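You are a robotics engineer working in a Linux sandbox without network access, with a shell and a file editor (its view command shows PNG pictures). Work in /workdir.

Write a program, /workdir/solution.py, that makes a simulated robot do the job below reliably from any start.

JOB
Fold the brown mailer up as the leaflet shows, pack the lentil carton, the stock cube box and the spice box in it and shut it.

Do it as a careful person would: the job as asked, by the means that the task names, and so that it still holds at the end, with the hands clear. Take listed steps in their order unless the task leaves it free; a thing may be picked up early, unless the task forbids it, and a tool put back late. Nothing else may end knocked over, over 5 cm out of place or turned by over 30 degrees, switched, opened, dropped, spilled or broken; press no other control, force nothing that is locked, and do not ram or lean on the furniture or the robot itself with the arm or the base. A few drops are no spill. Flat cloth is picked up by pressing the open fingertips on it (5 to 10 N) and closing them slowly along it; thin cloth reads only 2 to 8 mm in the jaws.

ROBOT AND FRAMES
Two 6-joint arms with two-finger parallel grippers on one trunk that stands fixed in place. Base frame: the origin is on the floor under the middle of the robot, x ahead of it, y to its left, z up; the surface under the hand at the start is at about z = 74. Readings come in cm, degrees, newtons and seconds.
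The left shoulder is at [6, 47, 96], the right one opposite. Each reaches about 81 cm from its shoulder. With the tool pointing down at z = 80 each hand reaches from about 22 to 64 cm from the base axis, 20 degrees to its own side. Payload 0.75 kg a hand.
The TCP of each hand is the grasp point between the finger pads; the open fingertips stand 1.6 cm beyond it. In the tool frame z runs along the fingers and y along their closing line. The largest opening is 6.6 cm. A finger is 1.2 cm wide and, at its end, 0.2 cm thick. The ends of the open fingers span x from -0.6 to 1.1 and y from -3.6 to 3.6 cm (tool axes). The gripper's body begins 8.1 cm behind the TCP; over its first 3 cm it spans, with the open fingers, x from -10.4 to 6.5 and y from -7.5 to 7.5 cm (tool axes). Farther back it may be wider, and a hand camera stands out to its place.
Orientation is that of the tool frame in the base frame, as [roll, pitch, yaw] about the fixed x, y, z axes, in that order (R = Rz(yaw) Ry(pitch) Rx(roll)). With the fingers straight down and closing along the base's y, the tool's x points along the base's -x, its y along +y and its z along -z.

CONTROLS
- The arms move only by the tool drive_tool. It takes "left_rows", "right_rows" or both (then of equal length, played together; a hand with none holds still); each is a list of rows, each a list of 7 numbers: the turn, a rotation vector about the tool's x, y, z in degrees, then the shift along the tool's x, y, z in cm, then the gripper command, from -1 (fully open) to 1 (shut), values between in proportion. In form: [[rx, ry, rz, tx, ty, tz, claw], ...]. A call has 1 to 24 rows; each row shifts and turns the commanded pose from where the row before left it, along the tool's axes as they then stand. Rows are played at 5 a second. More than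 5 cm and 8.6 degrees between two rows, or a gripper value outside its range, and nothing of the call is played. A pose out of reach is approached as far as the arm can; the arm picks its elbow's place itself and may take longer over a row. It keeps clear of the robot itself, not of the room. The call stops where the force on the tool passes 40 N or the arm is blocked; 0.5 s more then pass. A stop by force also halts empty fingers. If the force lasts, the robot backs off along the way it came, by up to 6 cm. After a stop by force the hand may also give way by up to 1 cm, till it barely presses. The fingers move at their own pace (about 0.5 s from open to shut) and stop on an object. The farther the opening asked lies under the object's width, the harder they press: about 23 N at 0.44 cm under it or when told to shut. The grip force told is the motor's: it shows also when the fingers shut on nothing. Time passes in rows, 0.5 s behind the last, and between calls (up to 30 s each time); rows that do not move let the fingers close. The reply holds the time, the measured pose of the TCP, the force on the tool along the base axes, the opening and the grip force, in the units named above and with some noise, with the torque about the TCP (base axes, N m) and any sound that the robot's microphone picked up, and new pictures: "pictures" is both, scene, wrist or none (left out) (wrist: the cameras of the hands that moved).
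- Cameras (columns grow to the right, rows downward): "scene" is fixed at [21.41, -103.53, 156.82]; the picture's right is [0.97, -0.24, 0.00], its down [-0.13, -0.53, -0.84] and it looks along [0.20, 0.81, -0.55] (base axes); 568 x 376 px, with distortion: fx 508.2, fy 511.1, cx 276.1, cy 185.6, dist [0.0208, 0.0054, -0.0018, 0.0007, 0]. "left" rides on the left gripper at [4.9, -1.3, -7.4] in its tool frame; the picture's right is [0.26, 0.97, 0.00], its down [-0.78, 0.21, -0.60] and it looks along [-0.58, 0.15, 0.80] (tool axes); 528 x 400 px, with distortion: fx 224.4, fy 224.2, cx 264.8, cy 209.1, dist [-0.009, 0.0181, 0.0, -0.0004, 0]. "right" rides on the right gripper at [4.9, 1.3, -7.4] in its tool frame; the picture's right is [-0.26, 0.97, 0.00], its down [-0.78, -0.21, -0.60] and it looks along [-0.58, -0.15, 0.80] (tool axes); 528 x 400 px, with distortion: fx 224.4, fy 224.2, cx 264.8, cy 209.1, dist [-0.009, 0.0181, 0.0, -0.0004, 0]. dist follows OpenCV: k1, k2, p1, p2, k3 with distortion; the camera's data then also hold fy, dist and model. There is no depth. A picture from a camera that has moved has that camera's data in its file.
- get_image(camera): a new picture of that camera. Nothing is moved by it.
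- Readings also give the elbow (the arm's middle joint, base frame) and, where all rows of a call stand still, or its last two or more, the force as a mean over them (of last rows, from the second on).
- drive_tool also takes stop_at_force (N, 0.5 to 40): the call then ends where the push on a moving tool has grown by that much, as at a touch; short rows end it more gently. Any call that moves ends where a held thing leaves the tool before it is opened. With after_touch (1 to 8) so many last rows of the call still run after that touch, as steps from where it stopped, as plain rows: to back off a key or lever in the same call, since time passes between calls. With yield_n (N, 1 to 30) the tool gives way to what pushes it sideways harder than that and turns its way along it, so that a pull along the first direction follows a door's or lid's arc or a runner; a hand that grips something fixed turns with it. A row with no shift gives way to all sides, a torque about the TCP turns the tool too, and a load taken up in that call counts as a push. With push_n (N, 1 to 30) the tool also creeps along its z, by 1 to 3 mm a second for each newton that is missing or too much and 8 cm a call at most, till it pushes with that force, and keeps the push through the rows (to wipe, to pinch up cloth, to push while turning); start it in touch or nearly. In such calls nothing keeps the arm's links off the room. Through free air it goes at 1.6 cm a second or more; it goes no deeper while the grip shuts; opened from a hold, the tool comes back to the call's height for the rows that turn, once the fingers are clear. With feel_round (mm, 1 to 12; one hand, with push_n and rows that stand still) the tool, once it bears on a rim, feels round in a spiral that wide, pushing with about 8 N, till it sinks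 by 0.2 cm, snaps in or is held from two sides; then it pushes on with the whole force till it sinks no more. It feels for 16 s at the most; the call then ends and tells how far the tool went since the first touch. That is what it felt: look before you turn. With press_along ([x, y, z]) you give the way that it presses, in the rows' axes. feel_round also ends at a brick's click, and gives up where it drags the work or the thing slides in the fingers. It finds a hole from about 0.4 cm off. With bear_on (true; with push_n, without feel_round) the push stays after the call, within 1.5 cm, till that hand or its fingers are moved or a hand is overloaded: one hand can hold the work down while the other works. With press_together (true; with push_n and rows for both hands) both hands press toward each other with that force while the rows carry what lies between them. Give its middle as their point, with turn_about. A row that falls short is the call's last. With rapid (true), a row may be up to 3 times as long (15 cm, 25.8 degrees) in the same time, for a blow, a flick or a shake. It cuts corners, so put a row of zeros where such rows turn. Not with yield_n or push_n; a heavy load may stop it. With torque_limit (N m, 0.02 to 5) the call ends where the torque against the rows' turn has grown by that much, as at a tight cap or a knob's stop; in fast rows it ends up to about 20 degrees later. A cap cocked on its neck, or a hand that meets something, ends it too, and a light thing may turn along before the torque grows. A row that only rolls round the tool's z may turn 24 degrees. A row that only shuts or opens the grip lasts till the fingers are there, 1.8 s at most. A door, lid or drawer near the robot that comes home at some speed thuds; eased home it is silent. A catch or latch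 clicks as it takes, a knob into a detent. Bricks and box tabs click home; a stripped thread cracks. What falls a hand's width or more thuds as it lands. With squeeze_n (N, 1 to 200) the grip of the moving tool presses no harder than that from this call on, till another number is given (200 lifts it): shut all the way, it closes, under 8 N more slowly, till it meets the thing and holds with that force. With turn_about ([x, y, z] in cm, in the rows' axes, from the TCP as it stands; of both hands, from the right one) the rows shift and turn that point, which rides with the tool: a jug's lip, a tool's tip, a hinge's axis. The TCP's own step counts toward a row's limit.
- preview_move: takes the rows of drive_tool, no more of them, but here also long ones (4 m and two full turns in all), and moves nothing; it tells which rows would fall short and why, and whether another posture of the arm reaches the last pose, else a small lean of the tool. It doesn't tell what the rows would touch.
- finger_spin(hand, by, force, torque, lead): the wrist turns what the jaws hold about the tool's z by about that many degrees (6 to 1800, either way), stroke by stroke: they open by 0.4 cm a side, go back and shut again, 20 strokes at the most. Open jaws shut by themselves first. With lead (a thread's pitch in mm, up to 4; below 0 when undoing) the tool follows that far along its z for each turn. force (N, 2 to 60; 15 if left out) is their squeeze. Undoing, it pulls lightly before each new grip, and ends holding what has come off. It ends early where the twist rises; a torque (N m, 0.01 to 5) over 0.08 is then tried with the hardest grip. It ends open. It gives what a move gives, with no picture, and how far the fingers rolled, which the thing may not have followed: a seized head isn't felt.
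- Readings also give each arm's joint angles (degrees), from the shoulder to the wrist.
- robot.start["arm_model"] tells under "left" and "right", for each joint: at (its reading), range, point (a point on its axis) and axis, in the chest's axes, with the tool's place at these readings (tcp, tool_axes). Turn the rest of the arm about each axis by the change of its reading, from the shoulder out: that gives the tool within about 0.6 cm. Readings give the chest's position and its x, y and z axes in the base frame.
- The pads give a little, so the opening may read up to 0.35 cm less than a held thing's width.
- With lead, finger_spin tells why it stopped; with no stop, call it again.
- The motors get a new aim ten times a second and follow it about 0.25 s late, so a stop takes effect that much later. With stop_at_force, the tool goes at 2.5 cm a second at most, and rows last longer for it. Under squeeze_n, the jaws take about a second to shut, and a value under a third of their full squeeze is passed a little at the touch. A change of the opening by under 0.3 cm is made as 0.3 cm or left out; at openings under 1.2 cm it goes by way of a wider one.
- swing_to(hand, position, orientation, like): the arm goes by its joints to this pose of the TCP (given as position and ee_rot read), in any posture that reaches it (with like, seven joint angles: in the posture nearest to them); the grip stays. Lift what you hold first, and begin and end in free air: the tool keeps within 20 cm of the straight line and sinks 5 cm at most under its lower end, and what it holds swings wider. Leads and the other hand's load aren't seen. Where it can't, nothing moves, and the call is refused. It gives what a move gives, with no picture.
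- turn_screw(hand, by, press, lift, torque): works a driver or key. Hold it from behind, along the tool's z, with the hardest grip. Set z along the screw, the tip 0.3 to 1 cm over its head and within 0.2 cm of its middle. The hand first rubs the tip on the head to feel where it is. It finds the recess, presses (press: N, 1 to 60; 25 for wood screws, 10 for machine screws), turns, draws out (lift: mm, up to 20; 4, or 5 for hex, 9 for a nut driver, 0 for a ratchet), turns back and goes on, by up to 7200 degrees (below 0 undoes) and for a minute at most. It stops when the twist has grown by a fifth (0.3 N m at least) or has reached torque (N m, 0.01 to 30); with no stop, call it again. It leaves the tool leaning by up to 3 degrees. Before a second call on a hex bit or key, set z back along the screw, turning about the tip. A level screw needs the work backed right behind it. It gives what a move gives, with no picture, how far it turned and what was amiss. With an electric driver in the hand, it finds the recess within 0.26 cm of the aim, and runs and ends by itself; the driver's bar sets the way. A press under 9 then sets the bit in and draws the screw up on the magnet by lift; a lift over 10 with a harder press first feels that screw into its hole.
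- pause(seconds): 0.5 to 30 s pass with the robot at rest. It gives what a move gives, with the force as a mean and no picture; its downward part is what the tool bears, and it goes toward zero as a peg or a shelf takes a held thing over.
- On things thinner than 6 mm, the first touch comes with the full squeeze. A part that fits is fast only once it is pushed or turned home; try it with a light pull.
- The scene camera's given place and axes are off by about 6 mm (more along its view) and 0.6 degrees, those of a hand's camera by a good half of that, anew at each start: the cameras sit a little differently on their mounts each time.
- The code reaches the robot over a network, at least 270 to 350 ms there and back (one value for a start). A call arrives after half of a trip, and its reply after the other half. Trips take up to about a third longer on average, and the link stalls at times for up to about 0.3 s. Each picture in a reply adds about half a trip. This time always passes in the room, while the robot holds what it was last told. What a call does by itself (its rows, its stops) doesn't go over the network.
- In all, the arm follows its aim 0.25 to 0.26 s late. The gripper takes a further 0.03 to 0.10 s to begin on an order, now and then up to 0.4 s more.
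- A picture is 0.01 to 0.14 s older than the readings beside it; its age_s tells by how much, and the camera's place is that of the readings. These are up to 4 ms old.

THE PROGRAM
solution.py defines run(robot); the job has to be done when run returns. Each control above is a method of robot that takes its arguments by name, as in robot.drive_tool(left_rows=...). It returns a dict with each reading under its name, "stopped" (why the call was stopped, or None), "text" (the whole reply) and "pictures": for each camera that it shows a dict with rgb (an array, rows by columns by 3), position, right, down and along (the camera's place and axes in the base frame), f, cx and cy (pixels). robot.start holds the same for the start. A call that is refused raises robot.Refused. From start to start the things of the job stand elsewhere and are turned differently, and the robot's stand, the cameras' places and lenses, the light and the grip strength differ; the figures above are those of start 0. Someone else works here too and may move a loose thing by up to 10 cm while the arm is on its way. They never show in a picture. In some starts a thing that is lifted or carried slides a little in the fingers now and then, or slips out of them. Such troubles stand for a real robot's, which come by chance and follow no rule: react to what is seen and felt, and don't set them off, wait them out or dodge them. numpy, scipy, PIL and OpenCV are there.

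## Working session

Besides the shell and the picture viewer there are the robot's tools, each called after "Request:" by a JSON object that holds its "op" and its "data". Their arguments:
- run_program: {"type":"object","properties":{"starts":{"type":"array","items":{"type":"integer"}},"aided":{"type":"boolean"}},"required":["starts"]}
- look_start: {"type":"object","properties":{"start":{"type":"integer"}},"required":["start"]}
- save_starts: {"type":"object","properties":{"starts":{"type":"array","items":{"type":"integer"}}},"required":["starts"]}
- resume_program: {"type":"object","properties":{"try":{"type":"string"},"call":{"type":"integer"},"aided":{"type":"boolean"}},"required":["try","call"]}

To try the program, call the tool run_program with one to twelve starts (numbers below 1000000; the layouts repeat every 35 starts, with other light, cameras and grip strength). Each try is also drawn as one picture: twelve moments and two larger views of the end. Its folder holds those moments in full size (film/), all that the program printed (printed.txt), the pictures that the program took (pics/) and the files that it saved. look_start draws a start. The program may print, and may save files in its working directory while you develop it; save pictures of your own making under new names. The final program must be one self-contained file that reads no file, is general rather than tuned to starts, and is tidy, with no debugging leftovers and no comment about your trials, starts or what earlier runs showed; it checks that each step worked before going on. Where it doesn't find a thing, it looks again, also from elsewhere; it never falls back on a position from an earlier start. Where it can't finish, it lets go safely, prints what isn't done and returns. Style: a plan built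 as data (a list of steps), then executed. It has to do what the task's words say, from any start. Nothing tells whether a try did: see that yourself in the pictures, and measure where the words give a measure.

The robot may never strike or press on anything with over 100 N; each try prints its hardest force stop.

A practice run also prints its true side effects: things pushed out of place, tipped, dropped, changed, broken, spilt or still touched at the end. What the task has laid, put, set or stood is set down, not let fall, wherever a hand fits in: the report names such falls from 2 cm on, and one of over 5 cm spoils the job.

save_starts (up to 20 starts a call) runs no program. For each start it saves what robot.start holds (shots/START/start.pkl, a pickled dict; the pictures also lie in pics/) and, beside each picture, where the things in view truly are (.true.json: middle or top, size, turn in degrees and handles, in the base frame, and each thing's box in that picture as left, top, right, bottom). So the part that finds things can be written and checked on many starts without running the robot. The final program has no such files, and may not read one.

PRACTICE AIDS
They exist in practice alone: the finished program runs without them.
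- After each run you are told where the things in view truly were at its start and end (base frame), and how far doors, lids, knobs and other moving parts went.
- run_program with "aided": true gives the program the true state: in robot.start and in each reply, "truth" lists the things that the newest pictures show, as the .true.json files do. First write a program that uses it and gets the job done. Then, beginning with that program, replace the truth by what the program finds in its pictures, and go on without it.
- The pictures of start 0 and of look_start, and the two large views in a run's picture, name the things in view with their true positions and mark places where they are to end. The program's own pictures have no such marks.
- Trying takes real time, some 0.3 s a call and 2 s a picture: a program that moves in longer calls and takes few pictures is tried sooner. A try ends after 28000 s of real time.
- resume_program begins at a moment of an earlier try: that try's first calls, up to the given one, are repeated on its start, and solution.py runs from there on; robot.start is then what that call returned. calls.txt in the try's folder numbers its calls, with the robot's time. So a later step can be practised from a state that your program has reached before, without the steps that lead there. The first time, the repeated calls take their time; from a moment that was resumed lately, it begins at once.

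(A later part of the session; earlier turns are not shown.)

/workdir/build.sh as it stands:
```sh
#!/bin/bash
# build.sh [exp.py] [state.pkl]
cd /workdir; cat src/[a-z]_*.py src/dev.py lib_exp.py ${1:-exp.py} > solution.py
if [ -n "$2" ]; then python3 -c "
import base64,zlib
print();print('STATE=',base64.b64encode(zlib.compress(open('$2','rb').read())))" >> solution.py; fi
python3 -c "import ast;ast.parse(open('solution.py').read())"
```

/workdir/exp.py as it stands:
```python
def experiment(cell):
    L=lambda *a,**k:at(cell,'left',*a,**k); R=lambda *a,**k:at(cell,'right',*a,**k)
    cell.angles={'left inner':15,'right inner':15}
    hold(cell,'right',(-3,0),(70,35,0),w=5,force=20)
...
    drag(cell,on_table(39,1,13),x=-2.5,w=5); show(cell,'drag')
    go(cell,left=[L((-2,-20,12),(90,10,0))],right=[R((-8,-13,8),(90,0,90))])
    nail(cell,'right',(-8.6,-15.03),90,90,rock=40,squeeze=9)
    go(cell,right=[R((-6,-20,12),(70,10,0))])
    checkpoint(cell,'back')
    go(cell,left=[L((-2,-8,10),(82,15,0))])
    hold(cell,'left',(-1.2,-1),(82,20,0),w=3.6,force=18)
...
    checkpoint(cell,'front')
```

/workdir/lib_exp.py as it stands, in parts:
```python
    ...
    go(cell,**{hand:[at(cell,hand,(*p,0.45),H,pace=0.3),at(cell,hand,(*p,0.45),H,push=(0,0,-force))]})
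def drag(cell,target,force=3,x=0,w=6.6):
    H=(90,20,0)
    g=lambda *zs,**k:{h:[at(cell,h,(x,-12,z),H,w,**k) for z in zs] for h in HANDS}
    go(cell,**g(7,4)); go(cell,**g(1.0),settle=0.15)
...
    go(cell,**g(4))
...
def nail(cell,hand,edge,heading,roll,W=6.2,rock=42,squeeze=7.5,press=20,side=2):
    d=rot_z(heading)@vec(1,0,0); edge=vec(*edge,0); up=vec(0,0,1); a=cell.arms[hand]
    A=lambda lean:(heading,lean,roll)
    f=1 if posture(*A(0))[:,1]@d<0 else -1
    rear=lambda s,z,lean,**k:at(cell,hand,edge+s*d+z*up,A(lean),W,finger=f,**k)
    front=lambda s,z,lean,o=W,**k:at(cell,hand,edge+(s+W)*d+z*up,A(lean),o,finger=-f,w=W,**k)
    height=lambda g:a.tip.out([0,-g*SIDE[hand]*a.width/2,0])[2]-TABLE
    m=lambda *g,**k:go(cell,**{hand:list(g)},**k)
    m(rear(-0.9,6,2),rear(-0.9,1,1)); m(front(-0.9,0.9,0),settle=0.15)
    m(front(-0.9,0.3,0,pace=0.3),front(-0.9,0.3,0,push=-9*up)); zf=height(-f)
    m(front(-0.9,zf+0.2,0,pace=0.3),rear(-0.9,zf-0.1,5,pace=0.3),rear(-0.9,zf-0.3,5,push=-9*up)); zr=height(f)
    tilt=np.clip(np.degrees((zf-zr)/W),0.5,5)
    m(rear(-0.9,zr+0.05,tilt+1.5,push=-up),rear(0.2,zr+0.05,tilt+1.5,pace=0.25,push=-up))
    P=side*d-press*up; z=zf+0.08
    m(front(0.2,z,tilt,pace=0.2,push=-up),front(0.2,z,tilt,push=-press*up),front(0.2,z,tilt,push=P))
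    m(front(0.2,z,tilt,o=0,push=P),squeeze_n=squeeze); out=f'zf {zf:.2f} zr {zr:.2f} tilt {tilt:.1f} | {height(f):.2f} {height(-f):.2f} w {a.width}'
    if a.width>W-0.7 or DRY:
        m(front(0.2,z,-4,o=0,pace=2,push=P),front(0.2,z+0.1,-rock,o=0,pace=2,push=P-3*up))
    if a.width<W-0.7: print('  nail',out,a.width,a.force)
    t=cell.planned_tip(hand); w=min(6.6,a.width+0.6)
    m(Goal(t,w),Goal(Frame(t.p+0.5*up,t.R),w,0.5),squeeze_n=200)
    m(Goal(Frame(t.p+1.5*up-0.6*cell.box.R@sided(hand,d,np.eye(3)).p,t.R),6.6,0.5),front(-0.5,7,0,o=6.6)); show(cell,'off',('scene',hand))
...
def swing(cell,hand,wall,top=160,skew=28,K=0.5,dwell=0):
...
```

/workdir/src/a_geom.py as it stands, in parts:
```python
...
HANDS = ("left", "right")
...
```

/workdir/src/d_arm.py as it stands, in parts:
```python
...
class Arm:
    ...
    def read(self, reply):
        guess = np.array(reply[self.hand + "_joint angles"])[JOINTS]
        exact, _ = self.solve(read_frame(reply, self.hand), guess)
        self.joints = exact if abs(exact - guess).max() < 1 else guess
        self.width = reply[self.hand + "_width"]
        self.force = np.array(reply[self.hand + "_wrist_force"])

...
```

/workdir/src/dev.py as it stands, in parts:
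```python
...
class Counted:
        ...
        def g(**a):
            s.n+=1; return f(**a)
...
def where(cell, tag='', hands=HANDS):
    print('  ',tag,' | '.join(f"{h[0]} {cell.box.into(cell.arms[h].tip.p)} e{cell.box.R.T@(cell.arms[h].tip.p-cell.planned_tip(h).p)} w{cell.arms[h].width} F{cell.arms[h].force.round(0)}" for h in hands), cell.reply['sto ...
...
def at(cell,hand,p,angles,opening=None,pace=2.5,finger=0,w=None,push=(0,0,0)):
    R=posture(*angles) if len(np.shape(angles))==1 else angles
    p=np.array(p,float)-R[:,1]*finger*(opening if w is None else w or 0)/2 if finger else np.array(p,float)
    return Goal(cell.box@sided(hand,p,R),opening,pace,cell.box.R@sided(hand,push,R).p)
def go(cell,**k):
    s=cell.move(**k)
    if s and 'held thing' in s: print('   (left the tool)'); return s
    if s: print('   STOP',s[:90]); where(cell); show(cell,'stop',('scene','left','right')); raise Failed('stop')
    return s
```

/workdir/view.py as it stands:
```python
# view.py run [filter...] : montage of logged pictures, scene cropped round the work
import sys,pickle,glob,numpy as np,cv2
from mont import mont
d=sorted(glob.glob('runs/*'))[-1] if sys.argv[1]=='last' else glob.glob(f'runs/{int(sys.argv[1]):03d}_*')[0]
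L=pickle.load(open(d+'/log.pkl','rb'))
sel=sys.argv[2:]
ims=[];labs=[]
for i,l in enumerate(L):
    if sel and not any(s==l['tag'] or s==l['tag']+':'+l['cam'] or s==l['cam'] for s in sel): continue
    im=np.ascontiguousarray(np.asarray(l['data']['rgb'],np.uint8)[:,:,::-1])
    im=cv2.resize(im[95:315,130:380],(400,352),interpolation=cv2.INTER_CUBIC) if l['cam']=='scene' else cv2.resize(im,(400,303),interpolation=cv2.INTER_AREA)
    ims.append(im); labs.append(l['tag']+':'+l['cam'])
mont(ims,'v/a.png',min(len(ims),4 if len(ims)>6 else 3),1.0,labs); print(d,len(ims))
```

Request:
{"op": "resume_program", "data": {"try": "runs/026_start14", "call": 129, "aided": true}}

```text
start 14: the program ran to its end; ended at 301 s after 51 calls; force stops 1, the hardest at 40 N; side effects: soup box right side is still touched; soup box left side is still touched; picture: runs/027_start14/film.png
truly, at the start (base frame, cm): brown mailer middle [30.8, -5.0, 74.1], turned -89.0 degrees; lentil carton middle [47.6, 31.2, 74.9], turned -108.0 degrees; brown mailer inside top [31.2, -5.0, 74.3], turned -89.0 degrees; stock cube box middle [53.2, 22.5, 74.9], turned -101.0 degrees; spice box middle [52.0, -25.6, 74.9], turned -78.0 degrees; brown mailer left inner wall middle [30.5, 14.2, 74.1], turned to 0.0 degrees (shut 90.0, open 0.0); brown mailer left wall top middle [30.5, 11.0, 74.1], turned to 0.0 degrees (shut 90.0, open 0.0); brown mailer back wall middle [39.6, -4.8, 74.1], turned to -0.0 degrees (shut 90.0, open 0.0); brown mailer right outer wall middle [31.1, -17.7, 74.1], turned to -0.0 degrees (shut 90.0, open 0.0); brown mailer left outer wall middle [30.6, 7.8, 74.1], turned to -0.0 degrees (shut 90.0, open 0.0); brown mailer right back ear middle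 [39.7, -16.9, 74.1], turned to 0.0 degrees (shut 90.0, open 0.0); brown mailer left back ear middle [39.3, 7.3, 74.1], turned to 0.0 degrees (shut 90.0, open 0.0); brown mailer right wall top middle [31.1, -21.0, 74.1], turned to 0.0 degrees (shut 90.0, open 0.0); brown mailer front wall middle [22.1, -5.1, 74.1], turned to 0.0 degrees (shut 90.0, open 0.0); brown mailer right front ear middle [22.4, -17.2, 74.1], turned to -0.0 degrees (shut 90.0, open 0.0); brown mailer left front ear middle [21.9, 7.0, 74.1], turned to -0.0 degrees (shut 90.0, open 0.0)
truly, at the end (base frame, cm): brown mailer middle [35.6, 0.6, 74.1], turned -75.0 degrees; brown mailer inside top [36.0, 0.7, 74.3], turned -75.0 degrees; stock cube box middle [53.2, 22.5, 74.9], turned -101.0 degrees; spice box middle [52.0, -25.6, 74.9], turned -78.0 degrees; brown mailer right outer wall middle [38.9, -11.7, 74.1], turned to -0.0 degrees (shut 90.0, open 0.0); brown mailer left outer wall middle [32.3, 12.9, 74.1], turned to -0.0 degrees (shut 90.0, open 0.0); brown mailer left wall top middle [31.4, 16.0, 74.2], turned to 1.0 degrees (shut 90.0, open 0.0); brown mailer right wall top middle [39.8, -14.8, 74.2], turned to 0.7 degrees (shut 90.0, open 0.0); brown mailer left front ear middle [24.1, 10.0, 74.4], turned to 1.3 degrees (shut 90.0, open 0.0); brown mailer right front ear middle [30.4, -13.3, 74.4], turned to 0.0 degrees (shut 90.0, open 0.0); brown mailer left inner wall middle [30.6, 19.0, 74.9], turned to 14.3 degrees (shut 90.0, open 0.0); brown mailer right inner wall middle [40.6, -17.8, 74.9], turned to 14.2 degrees (shut 90.0, open 0.0); brown mailer left back ear middle [38.9, 14.0, 76.9], turned to -11.2 degrees (shut 90.0, open 0.0); brown mailer right back ear middle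 [45.6, -9.1, 76.8], turned to -20.6 degrees (shut 90.0, open 0.0); brown mailer right lid wing middle [45.2, -8.0, 85.8], turned to 0.1 degrees (shut 90.0, open 0.0); brown mailer front wall middle [27.1, -1.7, 74.4], turned to 4.3 degrees (shut 90.0, open 0.0)
truly, parts that move: brown mailer left inner wall turns from 90 (shut) to 0 (open) degrees: 0 at the start, 0 to 38.5 on the way, 14.3 at the end; brown mailer left wall top turns from 90 (shut) to 0 (open) degrees: 0 at the start, -0.2 to 8.2 on the way, 1 at the end; brown mailer back wall turns from 90 (shut) to 0 (open) degrees: -0 at the start, -0 to 151.3 on the way, 84.8 at the end; brown mailer right outer wall turns from 90 (shut) to 0 (open) degrees: -0 at the start, -0.2 to 0.2 on the way, -0 at the end; brown mailer left outer wall turns from 90 (shut) to 0 (open) degrees: -0 at the start, -0.2 to 3.6 on the way, -0 at the end; brown mailer right back ear turns from 90 (shut) to 0 (open) degrees: 0 at the start, -20.6 to 0.3 on the way, -20.6 at the end; brown mailer left back ear turns from 90 (shut) to 0 (open) degrees: 0 at the start, -43.4 to 50.3 on the way, -11.2 at the end; brown mailer right wall top turns from 90 (shut) to 0 (open) degrees: 0 at the start, -0.4 to 8.6 on the way, 0.7 at the end
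[pre] [34.2, 1.1, 74.1] 11.4 F=4 Lbe=16 Lt=1 Li=14
[in] [34.3, 1.1, 74.1] 11.0 F=4 Lbe=50 Lt=1 Li=14
[top] [33.9, 1.3, 74.2] 11.4 B=147 Lbe=-37 Lt=1 Li=14 Ri=14
[top] [33.3, 1.4, 74.7] 9.1 t4 B=151 Lfe=3 Lbe=-43 Lo=4 Lt=1 Li=14 Ri=14
[rel] [34.3, 0.9, 74.2] 13.2 Lfe=1 Lbe=-11 Li=14 Ri=14
   STOP stopped in row 4 (left hand): the force on the tool passed its limit at 40 N (the readings
    l [-5.6 12.6  0.5] e[0. 0. 0.] w4.99 F[ 2. -2.  2.] | r [ -4.4 -11.3   0.6] e[0. 0. 0.] w4.99 F[7. 6. 1.] stopped in row 4 (left hand): the force on the tool passed its limit at 40 N (the readings are from after the stop); the commanded pose is now the measured one
[stop] [35.6, 0.6, 74.1] 15.0 F=4 Lfe=1 Lbe=-11 Lt=1 Li=14 Rbe=-21 Ri=14
['e "solution.py", line 894, in experiment', 'File "solution.py", line 825, in drag', 'File "solution.py", line 814, in go', '<run_path>.Failed: stop']
```

```bash
cd /workdir && python3 - <<'EOF'
s=open('lib_exp.py').read()
i=s.index("    go(cell,**{h:[at(cell,h,(x,-12,0.4),H,pace=0.3)"); j=s.index("def nail(")
s=s[:i]+"""    go(cell,**g(0.45,pace=0.3))
    stay=g(0.45,0.45,0.45,0.45); cell.box=target; end=g(0.45,0.45,0.45,pace=0.8)
    go(cell,**{h:stay[h]+end[h] for h in HANDS},push_n=force); where(cell,'dragged')
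    go(cell,**g(4))
    for h in HANDS: cell.swing(h,at(cell,h,(x,-14,8),(90,10,0)).tip)
"""+s[j:]
s=s.replace("def drag(cell,target,force=6","def drag(cell,target,force=3")
open('lib_exp.py','w').write(s)
EOF
sed -i "s/swing(cell,'left','back',dwell=8)/swing(cell,'left','back',top=156,dwell=3); checkpoint(cell,'back0')/; s/swing(cell,'right','front',dwell=3)/swing(cell,'right','front',top=156,dwell=3)/" exp.py
./build.sh exp.py runs/026_start14/state_ear.pkl && python3 dry.py q | tail -1
```

```text
dry ok
```

Request:
{"op": "resume_program", "data": {"try": "runs/026_start14", "call": 129, "aided": true}}

```text
start 14: the program ran to its end; ended at 354 s after 84 calls; force stops 0; side effects: soup box is still touched; picture: runs/028_start14/film.png
truly, at the start (base frame, cm): brown mailer middle [30.8, -5.0, 74.1], turned -89.0 degrees; lentil carton middle [47.6, 31.2, 74.9], turned -108.0 degrees; brown mailer inside top [31.2, -5.0, 74.3], turned -89.0 degrees; stock cube box middle [53.2, 22.5, 74.9], turned -101.0 degrees; spice box middle [52.0, -25.6, 74.9], turned -78.0 degrees; brown mailer left inner wall middle [30.5, 14.2, 74.1], turned to 0.0 degrees (shut 90.0, open 0.0); brown mailer left wall top middle [30.5, 11.0, 74.1], turned to 0.0 degrees (shut 90.0, open 0.0); brown mailer back wall middle [39.6, -4.8, 74.1], turned to -0.0 degrees (shut 90.0, open 0.0); brown mailer right outer wall middle [31.1, -17.7, 74.1], turned to -0.0 degrees (shut 90.0, open 0.0); brown mailer left outer wall middle [30.6, 7.8, 74.1], turned to -0.0 degrees (shut 90.0, open 0.0); brown mailer right back ear middle [39.7, -16.9, 74.1], turned to 0.0 degrees (shut 90.0, open 0.0); brown mailer left back ear middle [39.3, 7.3, 74.1], turned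 to 0.0 degrees (shut 90.0, open 0.0); brown mailer right wall top middle [31.1, -21.0, 74.1], turned to 0.0 degrees (shut 90.0, open 0.0); brown mailer front wall middle [22.1, -5.1, 74.1], turned to 0.0 degrees (shut 90.0, open 0.0); brown mailer right front ear middle [22.4, -17.2, 74.1], turned to -0.0 degrees (shut 90.0, open 0.0); brown mailer left front ear middle [21.9, 7.0, 74.1], turned to -0.0 degrees (shut 90.0, open 0.0)
truly, at the end (base frame, cm): brown mailer middle [37.4, 1.3, 74.1], turned -82.0 degrees; lentil carton middle [47.6, 31.2, 74.9], turned -108.0 degrees; brown mailer inside top [37.8, 1.4, 74.3], turned -82.0 degrees; spice box middle [52.0, -25.6, 74.9], turned -78.0 degrees; brown mailer back wall middle [43.7, 2.2, 77.0], turned to 80.8 degrees (shut 90.0, open 0.0); brown mailer front wall middle [28.8, 0.0, 74.3], turned to 3.6 degrees (shut 90.0, open 0.0); brown mailer right front ear middle [30.6, -11.9, 74.3], turned to -0.2 degrees (shut 90.0, open 0.0); brown mailer left outer wall middle [35.6, 13.9, 74.2], turned to 0.2 degrees (shut 90.0, open 0.0); brown mailer right wall top middle [39.7, -14.5, 74.2], turned to 0.6 degrees (shut 90.0, open 0.0); brown mailer right inner wall middle [40.2, -17.6, 74.9], turned to 14.1 degrees (shut 90.0, open 0.0); brown mailer right outer wall middle [39.3, -11.3, 74.2], turned to 0.3 degrees (shut 90.0, open 0.0); brown mailer lid middle [45.1, 2.4, 85.5], turned to -0.3 degrees (shut 90.0, open 0.0); brown mailer left front ear middle [27.1, 12.0, 74.4], turned to 1.2 degrees (shut 90.0, open 0.0); brown mailer left wall top middle [35.1, 17.1, 74.2], turned to 0.9 degrees (shut 90.0, open 0.0); brown mailer right back ear middle [46.0, -9.6, 76.8], turned to -13.7 degrees (shut 90.0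, open 0.0); brown mailer left lid wing middle [43.6, 13.1, 85.7], turned to 0.3 degrees (shut 90.0, open 0.0)
truly, parts that move: brown mailer left inner wall turns from 90 (shut) to 0 (open) degrees: 0 at the start, 0 to 14.3 on the way, 14.3 at the end; brown mailer left wall top turns from 90 (shut) to 0 (open) degrees: 0 at the start, 0 to 1.1 on the way, 0.9 at the end; brown mailer back wall turns from 90 (shut) to 0 (open) degrees: -0 at the start, -0 to 149.2 on the way, 80.8 at the end; brown mailer right outer wall turns from 90 (shut) to 0 (open) degrees: -0 at the start, -0 to 0.6 on the way, 0.3 at the end; brown mailer left outer wall turns from 90 (shut) to 0 (open) degrees: -0 at the start, -0.1 to 2.4 on the way, 0.2 at the end; brown mailer right back ear turns from 90 (shut) to 0 (open) degrees: 0 at the start, -13.8 to 0.3 on the way, -13.7 at the end; brown mailer left back ear turns from 90 (shut) to 0 (open) degrees: 0 at the start, -38.3 to 49.2 on the way, -8.7 at the end; brown mailer right wall top turns from 90 (shut) to 0 (open) degrees: 0 at the start, 0 to 0.8 on the way, 0.6 at the end
[pre] [34.2, 1.1, 74.1] 11.4 F=4 Lbe=16 Lt=1 Li=14
[in] [34.2, 1.1, 74.1] 11.4 F=4 Lbe=49 Lt=1 Li=14
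[top] [34.0, 1.2, 74.2] 11.7 t1 B=146 Lbe=-36 Lt=1 Li=14 Ri=14
[top] [33.5, 1.3, 74.4] 9.8 t1 B=149 Lbe=-38 Lo=1 Lt=1 Li=14 Ri=14
[rel] [34.3, 0.8, 74.1] 12.1 Lfe=1 Lbe=-9 Lt=1 Li=14 Ri=14
== checkpoint back0: call 171
   dragged l [-3.  12.4  0.5] e[-0.5  0.4  0.1] w4.96 F[-5.  2.  4.] | r [ -2.4 -11.3   0.6] e[0.1 0.7 0.1] w5.02 F[-5. -2.  5.] 
[drag] [37.1, 0.4, 74.2] 9.9 Lfe=1 Lbe=-9 Lt=1 Li=14 Rbe=-14 Ri=14
  nail zf 0.30 zr 0.05 tilt 2.3 | 0.10 0.31 w 4.42 4.42 [ 1.1 -1.4 22.4]
[off] [37.3, 1.6, 74.1] 8.0 F=4 Lfe=1 Lbe=-9 Li=14 Ri=14
== checkpoint back: call 202
   STOP out of reach
    l [-1.1  0.8  0.5] e[ 0.1 -0.2  0. ] w3.58 F[-2.  3. 21.] | r [ -8.9 -15.2   6.9] e[0. 0. 0.] w4.0 F[-2. -3.  4.] 
[stop] [37.4, 1.3, 74.1] 8.0 F=4 B=81 Lfe=1 Lbe=-9 Li=14 Rbe=-14 Ri=14
['e "solution.py", line 902, in experiment', 'File "solution.py", line 869, in swing', 'ile "solution.py", line 866, in <lambda>', 'File "solution.py", line 814, in go', '<run_path>.Failed: stop']
```

```bash
cd /workdir; ls; ls runs | tail -5; wc -l src/*.py lib_exp.py exp.py dry.py view.py; cat build.sh
```

```text
T0.npy
T1.npy
build.sh
dry.py
exp.py
fing.py
lay.py
lib0.py
lib_exp.py
mont.py
mv0.py
outline.py
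outline2.py
pics
rgb1.npy
runs
s1.py
shots
solution.py
src
start0
t1.py
t2.py
t3.py
v
view.py
024_start14
025_start14
026_start14
027_start14
028_start14
  105 src/a_geom.py
   99 src/b_model.py
  171 src/c_cam.py
  100 src/d_arm.py
   73 src/dev.py
  152 src/e_cell.py
  115 src/f_find.py
   74 lib_exp.py
   14 exp.py
   94 dry.py
   13 view.py
 1010 total
#!/bin/bash
# build.sh [exp.py] [state.pkl]
cd /workdir; cat src/[a-z]_*.py src/dev.py lib_exp.py ${1:-exp.py} > solution.py
if [ -n "$2" ]; then python3 -c "
import base64,zlib
print();print('STATE=',base64.b64encode(zlib.compress(open('$2','rb').read())))" >> solution.py; fi
python3 -c "import ast;ast.parse(open('solution.py').read())"
```

```bash
cd /workdir; cat src/a_geom.py src/b_model.py src/c_cam.py
```

```text
"""Fold a roll-end mailer, pack three small boxes in it and shut it, with two soft arms.

Lengths are in cm and angles in degrees.  The mailer's frame has its origin on the table under the
middle of the floor panel, x toward the lid, y to the left and z up.
"""
import cv2
import numpy as np
from scipy.ndimage import map_coordinates

TABLE = 74.0
HANDS = ("left", "right")
SIDE = {"left": 1, "right": -1}


class Failed(Exception):
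    """A step could not be done."""


# ---------------------------------------------------------------- geometry

def vec(*values):
    return np.array(values, float)


def unit(v):
    v = np.asarray(v, float)
    return v / np.linalg.norm(v, axis=-1, keepdims=True)


def sind(angle):
    return np.sin(np.radians(angle))


def cosd(angle):
    return np.cos(np.radians(angle))


def turn(rotvec):
    """The rotation matrix of a rotation vector in degrees."""
    return cv2.Rodrigues(np.radians(np.asarray(rotvec, float)))[0]


def rotvec(matrix):
    return np.degrees(cv2.Rodrigues(np.ascontiguousarray(matrix))[0].ravel())


def rot_x(angle):
    return turn([angle, 0, 0])


def rot_y(angle):
    return turn([0, angle, 0])


def rot_z(angle):
    return turn([0, 0, angle])


def nearest_rotation(matrix):
    u, _, vt = np.linalg.svd(np.asarray(matrix, float))
    return u @ vt


class Frame:
    """A place with three axes."""

    def __init__(self, p=(0, 0, 0), R=None):
        self.p = np.asarray(p, float)
        self.R = np.eye(3) if R is None else R

    def __matmul__(self, other):
        return Frame(self.p + self.R @ other.p, self.R @ other.R)

    def inverse(self):
        return Frame(-self.R.T @ self.p, self.R.T)

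    def out(self, points):
        """Points of this frame, in the frame it is given in."""
        return np.asarray(points, float) @ self.R.T + self.p

    def into(self, points):
        return (np.asarray(points, float) - self.p) @ self.R

    def nudged(self, six):
        """Shifted by the first three numbers and turned by the last three, in its own axes."""
        return self @ Frame(six[:3], turn(six[3:]))

    def toward(self, other, share):
        return Frame(self.p + share * (other.p - self.p), self.R @ turn(share * rotvec(self.R.T @ other.R)))


def on_table(x, y, yaw):
    return Frame([x, y, TABLE], rot_z(yaw))


def least_squares(residuals, x, rounds=4):
    """Gauss-Newton steps; returns the solution and its information matrix."""
    x = np.array(x, float)
    for _ in range(rounds):
        r = residuals(x)
        J = np.array([residuals(x + 1e-4 * e) - r for e in np.eye(len(x))]).T / 1e-4
        information = J.T @ J
        x -= np.linalg.solve(information + 1e-9 * np.eye(len(x)), J.T @ r)
    return x, information


# ---------------------------------------------------------------- the mailer

CARD = 0.3


def both_halves(half):
    return half + [(x, -y) for x, y in reversed(half)]


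def make_panels():
    """name: (parent, a point of the crease, its axis, outline), all as the blank lies flat."""
    panels = {
        "floor": (None, None, None, both_halves([(-5.9, 9.82), (5.9, 9.82)])),
        "front": ("floor", (-5.9, 0), (0, 1, 0), both_halves([(-10.65, 0.3), (-11.05, 0.87), (-11.68, 1.05),
                                                             (-11.68, 9.5), (-5.9, 9.5)])),
        "back": ("floor", (5.9, 0), (0, -1, 0), both_halves([(5.9, 9.5), (11.7, 9.5)])),
        "lid": ("back", (11.7, 0), (0, -1, 0), both_halves([(11.7, 8.72), (23.18, 8.72)])),
        "flap": ("lid", (23.18, 0), (0, -1, 0), both_halves([(23.18, 8.25), (26.1, 8.25), (27.06, 8.05),
                                                            (27.72, 7.63), (28.17, 6.97), (28.4, 5.94)])),
    }
    ear = [(6.35, 9.5), (6.35, 14.7), (6.72, 15.03), (9.93, 15.03), (11.3, 12.55), (11.5, 9.5)]
    wing = [(12.1, 8.72), (12.3, 9.64), (12.77, 10.5), (13.76, 11.59), (15.4, 12.78), (16.97, 13.63),
            (20.83, 13.6), (22.55, 8.72)]
    for hand, s in SIDE.items():
        for name, parent, crease, outline in (
                ("front ear", "front", 9.5, [(-x, y) for x, y in ear]),
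                ("back ear", "back", 9.5, ear),
                ("outer", "floor", 9.82, [(-6.02, 9.82), (-6.02, 15.63), (6.02, 15.63), (6.02, 9.82)]),
                ("top", hand + " outer", 15.63, [(-5.68, 15.63), (-5.68, 16.32), (5.68, 16.32), (5.68, 15.63)]),
                ("inner", hand + " top", 16.32, [(-5.66, 16.32), (-5.33, 21.97), (5.33, 21.97), (5.66, 16.32)]),
                ("wing", "lid", 8.72, wing)):
            panels[f"{hand} {name}"] = (parent, (0, s * crease), (s, 0, 0), [(x, s * y) for x, y in outline])
    return panels


PANELS = make_panels()
TABS = [(x, s * 22.1) for x in (-3.1, 3.1) for s in (1, -1)]


def panel_frames(angles):
    """For each panel, the frame that takes its points from the flat blank to where they are now."""
    frames = {}
    for name, (parent, point, axis, _) in PANELS.items():
        if parent is None:
            frames[name] = Frame()
        else:
            R = turn(angles.get(name, 0.0) * np.array(axis))
            pivot = vec(*point, CARD / 2)
            frames[name] = frames[parent] @ Frame(pivot - R @ pivot, R)
    return frames


def outline_raster(outline, scale=20):
    raster = np.zeros((50 * scale, 50 * scale), np.uint8)
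    cv2.fillPoly(raster, [np.round((np.array(outline) + (15, 25)) * scale * 16).astype(np.int32)], 1, shift=4)
    return raster > 0


RASTERS = {name: outline_raster(panel[3]) for name, panel in PANELS.items()}


def in_panel(name, points):
    """Which points of the flat blank lie in this panel."""
    index = np.clip(np.round((points[..., :2] + (15, 25)) * 20), 0, 999).astype(int)
    return RASTERS[name][index[..., 1], index[..., 0]]


def panel_edges(name, step=0.45):
    """Points along a panel's outline, with the outward direction at each."""
    outline = np.c_[PANELS[name][3], np.full(len(PANELS[name][3]), CARD / 2)]
    points, outward = [], []
    for a, b in zip(outline, np.roll(outline, -1, axis=0)):
        count = max(1, int(np.linalg.norm(b - a) / step))
        normal = unit(np.cross(b - a, [0, 0, 1]))
        if in_panel(name, (a + b) / 2 + 0.15 * normal):
            normal = -normal
        for share in (np.arange(count) + 0.5) / count:
            point = a + share * (b - a)
            if not any(abs(point[0] - x) < 1.5 and abs(point[1] - y) < 0.3 for x, y in TABS):
                points.append(point)
                outward.append(normal)
    return np.array(points), np.array(outward)


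EDGES = {name: panel_edges(name) for name in PANELS}


def first_hit(frames, origin, rays):
    """How far along each ray the first panel lies (inf for none), and that panel's number."""
    depth = np.full(rays.shape[:-1], np.inf)
    which = np.full(rays.shape[:-1], -1)
    for number, (name, frame) in enumerate(frames.items()):
        start, along = frame.into(origin), rays @ frame.R
        t = (CARD / 2 - start[2]) / np.where(abs(along[..., 2]) < 1e-6, 1e-6, along[..., 2])
        hit = (t > 0) & (t < depth) & in_panel(name, start + t[..., None] * along)
        depth[hit], which[hit] = t[hit], number
    return depth, which


# ---------------------------------------------------------------- pictures

class Picture:
    """A picture with its lens.  Its frame (x right, y down, z along) is the best estimate so far."""

    def __init__(self, data, frame, hand=None, joints=None):
        self.rgb = np.asarray(data["rgb"], np.float32)
        self.focal = vec(data["f"], data.get("fy", data["f"]))
        self.centre = vec(data["cx"], data["cy"])
        self.dist = np.array(data.get("dist", np.zeros(5)), float)
        self.frame, self.hand, self.joints = frame, hand, joints
        self.size = vec(self.rgb.shape[1], self.rgb.shape[0])
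        self.grey = self.rgb.mean(axis=2)
        self.warmth = (self.rgb[..., 0] - self.rgb[..., 2]) / (self.grey + 15)
        self.green = (self.rgb[..., 1] - (self.rgb[..., 0] + self.rgb[..., 2]) / 2) / (self.grey + 15)
        black = (self.rgb[..., 0] < 85) & (self.rgb[..., 0] - self.rgb[..., 2] < 12 + 0.3 * self.grey)
        robot = cv2.morphologyEx(black.astype(np.uint8), cv2.MORPH_OPEN, np.ones((6, 6), np.uint8))
        self.free = 1.0 - cv2.dilate(robot, np.ones((7, 7), np.uint8))
        self.cool, self.warm = self.table_and_card_warmth()

    def table_and_card_warmth(self):
        """The two colours that fill the work area, under this camera's colour cast."""
        pixels = np.stack(np.meshgrid(np.arange(4, self.size[0], 5), np.arange(4, self.size[1], 5)), axis=-1)
        spots = self.on_level(pixels, TABLE)
        warmth = self.sample(self.warmth, pixels)
        use = ((abs(spots[..., 0] - 41) < 23) & (abs(spots[..., 1]) < 34) & (self.sample(self.grey, pixels) > 105)
               & (abs(self.sample(self.green, pixels)) < 0.07) & (abs(warmth - 0.12) < 0.35))
        warmth, cool, warm = warmth[use], -0.04, 0.26
        for _ in range(4):
            low = warmth < cool + 0.14
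            cool = np.median(warmth[low]) if low.sum() > 25 else cool
            warm = np.percentile(warmth[~low], 35) if (~low).sum() > 25 else cool + 0.3
        return cool, float(np.clip(warm, cool + 0.2, cool + 0.36))

    def on_level(self, pixels, z):
        rays = self.rays(pixels) @ self.frame.R.T
        return self.frame.p + rays * ((z - self.frame.p[2]) / np.minimum(rays[..., 2:], -1e-3))

    def project(self, points, frame=None):
        q = (frame or self.frame).into(points)
        xy = q[..., :2] / np.maximum(q[..., 2:], 0.5)
        xy = xy / np.maximum(1, np.linalg.norm(xy, axis=-1, keepdims=True) / 2.0)
        x, y = xy[..., 0], xy[..., 1]
        k1, k2, p1, p2, k3 = self.dist
        r2 = x * x + y * y
        radial = 1 + r2 * (k1 + r2 * (k2 + r2 * k3))
        bent = np.stack([x * radial + 2 * p1 * x * y + p2 * (r2 + 2 * x * x),
                         y * radial + 2 * p2 * x * y + p1 * (r2 + 2 * y * y)], axis=-1)
        return np.where(q[..., 2:] > 0.5, bent * self.focal + self.centre, -1000.0)

    def rays(self, pixels):
        """Unit directions through these pixels, in the camera's axes."""
        pixels = np.asarray(pixels, float)
        plain = ((pixels - self.centre) / self.focal).reshape(-1, 1, 2)
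        xy = cv2.undistortPoints(plain, np.eye(3), self.dist).reshape(pixels.shape)
        return unit(np.concatenate([xy, np.ones_like(xy[..., :1])], axis=-1))

    def inside(self, pixels, margin=3):
        return ((pixels > margin) & (pixels < self.size - 1 - margin)).all(axis=-1)

    @staticmethod
    def sample(image, pixels):
        return map_coordinates(image, [pixels[..., 1], pixels[..., 0]], order=1, mode="nearest")

    def normals(self, points, tangents, outward, frame=None):
        """Pixels of edge points, and the unit normals of the edge there that point outward."""
        pixels = self.project(points, frame)
        along = self.project(points + 0.01 * tangents, frame) - pixels + 1e-9
        normal = unit(along[:, ::-1] * (1, -1))
        side = ((self.project(points + 0.01 * outward, frame) - pixels) * normal).sum(axis=1)
        return pixels, normal * np.where(side < 0, -1, 1)[:, None]


def given_frame(data):
    return Frame(data["position"], nearest_rotation(np.array([data["right"], data["down"], data["along"]]).T))


def find_steps(profiles, offsets, width, allowed=None):
    """Where each profile falls most steeply (to a fraction of a sample), and by how much."""
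    total = np.cumsum(np.pad(profiles, ((0, 0), (width + 1, width)), mode="edge"), axis=1)
    n = profiles.shape[1]
    fall = (total[:, width:width + n] - total[:, :n] - total[:, 2 * width + 1:] + total[:, width + 1:width + 1 + n]) / width
    score = fall * (1 - 0.35 * (offsets / offsets[-1]) ** 2)
    best = np.clip((score if allowed is None else np.where(allowed, score, -1e3)).argmax(axis=1), 1, n - 2)
    rows = np.arange(len(best))
    a, b, c = (fall[rows, best + k] for k in (-1, 0, 1))
    fraction = np.clip((a - c) / (2 * np.minimum(a - 2 * b + c, -1e-9)), -1, 1)
    peak = (b >= a) & (b >= c) & (True if allowed is None else allowed[rows, best])
    return offsets[best] + fraction * (offsets[1] - offsets[0]), np.where(peak, b, 0.0)


def finger_edges(opening):
    """Points on the outline of both fingers as a hand camera sees it, in the tool's frame."""
    points, tangents, outward = [], [], []
    for s in (-1, 1):
        near, far, back, pad, middle = (vec(x, s * (opening / 2 + y), z) for x, y, z in (
            (0.892, 0.034, 1.737), (-0.094, -0.005, 1.643), (1.708, 1.663, -2.2), (-1.56, 0.383, -2.6),
            (0.3, 0.5, -0.5)))
        for a, b, shares in ((near, far, np.linspace(0.2, 0.8, 6)), (near, back, np.linspace(0.05, 0.95, 12)),
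                             (far, pad, np.linspace(0.05, 0.95, 12))):
            for share in shares:
                points.append(a + share * (b - a))
                tangents.append(unit(b - a))
                outward.append(unit(points[-1] - middle))
    return np.array(points), np.array(tangents), np.array(outward)


def fit_mount(picture, mount, opening):
    """Where the camera truly sits on the hand, from the dark fingers in its picture."""
    points, tangents, outward = finger_edges(opening)
    spread = vec(0.3, 0.3, 0.35, 0.22, 0.22, 0.22)
    change = np.zeros(6)
    for reach in (32, 24, 14, 8, 4, 3):
        pixels, normal = picture.normals(points, tangents, outward, mount.nudged(change))
        offsets = np.arange(-reach, reach + 0.1, 0.5)
        grey = picture.sample(picture.grey, pixels[:, None] + offsets[:, None] * normal[:, None])
        dark = np.roll(grey, 5, axis=1) < 80
        shift, fall = find_steps(-grey, offsets, 3, dark if reach > 4 else None)
        seen = pixels + shift[:, None] * normal
        weight = (fall > 25) / 0.4

        def gaps(x):
            return ((picture.project(points, mount.nudged(x)) - seen) * normal).sum(axis=1)
        for _ in range(3):
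            robust = weight / np.sqrt(1 + (gaps(change) / (0.2 * reach)) ** 2)
            change, _ = least_squares(lambda x: np.r_[gaps(x) * robust, x / spread], change, 1)
    return mount.nudged(change), np.mean((weight > 0) & (abs(gaps(change)) < 1))


def skyline(picture, box, angles):
    """The edge points of the mailer that this picture should show against the background."""
    frames = panel_frames(angles)
    eye = box.into(picture.frame.p)
    names, flat, points, tangents, outward = [], [], [], [], []
    for name, frame in frames.items():
        edge, normal = EDGES[name]
        names += [name] * len(edge)
        tangent = np.cross(normal, [0, 0, 1])
        sight = unit(edge - frame.into(eye))
        across = unit(np.cross(sight, tangent))
        across *= np.where((across * normal).sum(axis=1) < 0, -1, 1)[:, None]
        facing = (sight * normal).sum(axis=1) < 0
        lift = np.sign(across[:, 2]) * np.where(facing, 0.25, 1.0) * CARD / 2
        flat.append(edge + lift[:, None] * vec(0, 0, 1))
        points.append(frame.out(flat[-1]))
        tangents.append(tangent @ frame.R.T)
        outward.append(across @ frame.R.T)
    flat, points, tangents, outward = map(np.concatenate, (flat, points, tangents, outward))
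    distance = np.linalg.norm(points - eye, axis=1)
    keep = picture.inside(picture.project(box.out(points)))
    for gap in (0.25, 0.6):
        keep &= np.isinf(first_hit(frames, eye, unit(points + gap * outward - eye))[0])
    keep &= abs(first_hit(frames, eye, unit(points - 0.3 * outward - eye))[0] - distance) < 3
    return np.array(names)[keep], flat[keep], points[keep], tangents[keep], outward[keep]


def measure_skyline(picture, box, angles, reach):
    """Looks along the edge normals for the step from brown card to the cooler background."""
    names, flat, points, tangents, outward = skyline(picture, box, angles)
    if not len(names):
        return names, flat, np.zeros((0, 2)), np.zeros((0, 2))
    pixels, normal = picture.normals(box.out(points), tangents @ box.R.T, outward @ box.R.T)
    offsets = np.arange(-reach - 1, reach + 1.1, 0.5)
    line = pixels[:, None] + offsets[:, None] * normal[:, None]
    warmth = picture.sample(picture.warmth, line)
    clear = (picture.sample(picture.free, line) > 0.99) & picture.inside(line)
    shift, fall = find_steps(np.clip(warmth, picture.cool, picture.warm), offsets, 4, clear)
    good = fall > 0.4 * (picture.warm - picture.cool)
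    return names[good], flat[good], (pixels + shift[:, None] * normal)[good], normal[good]
```

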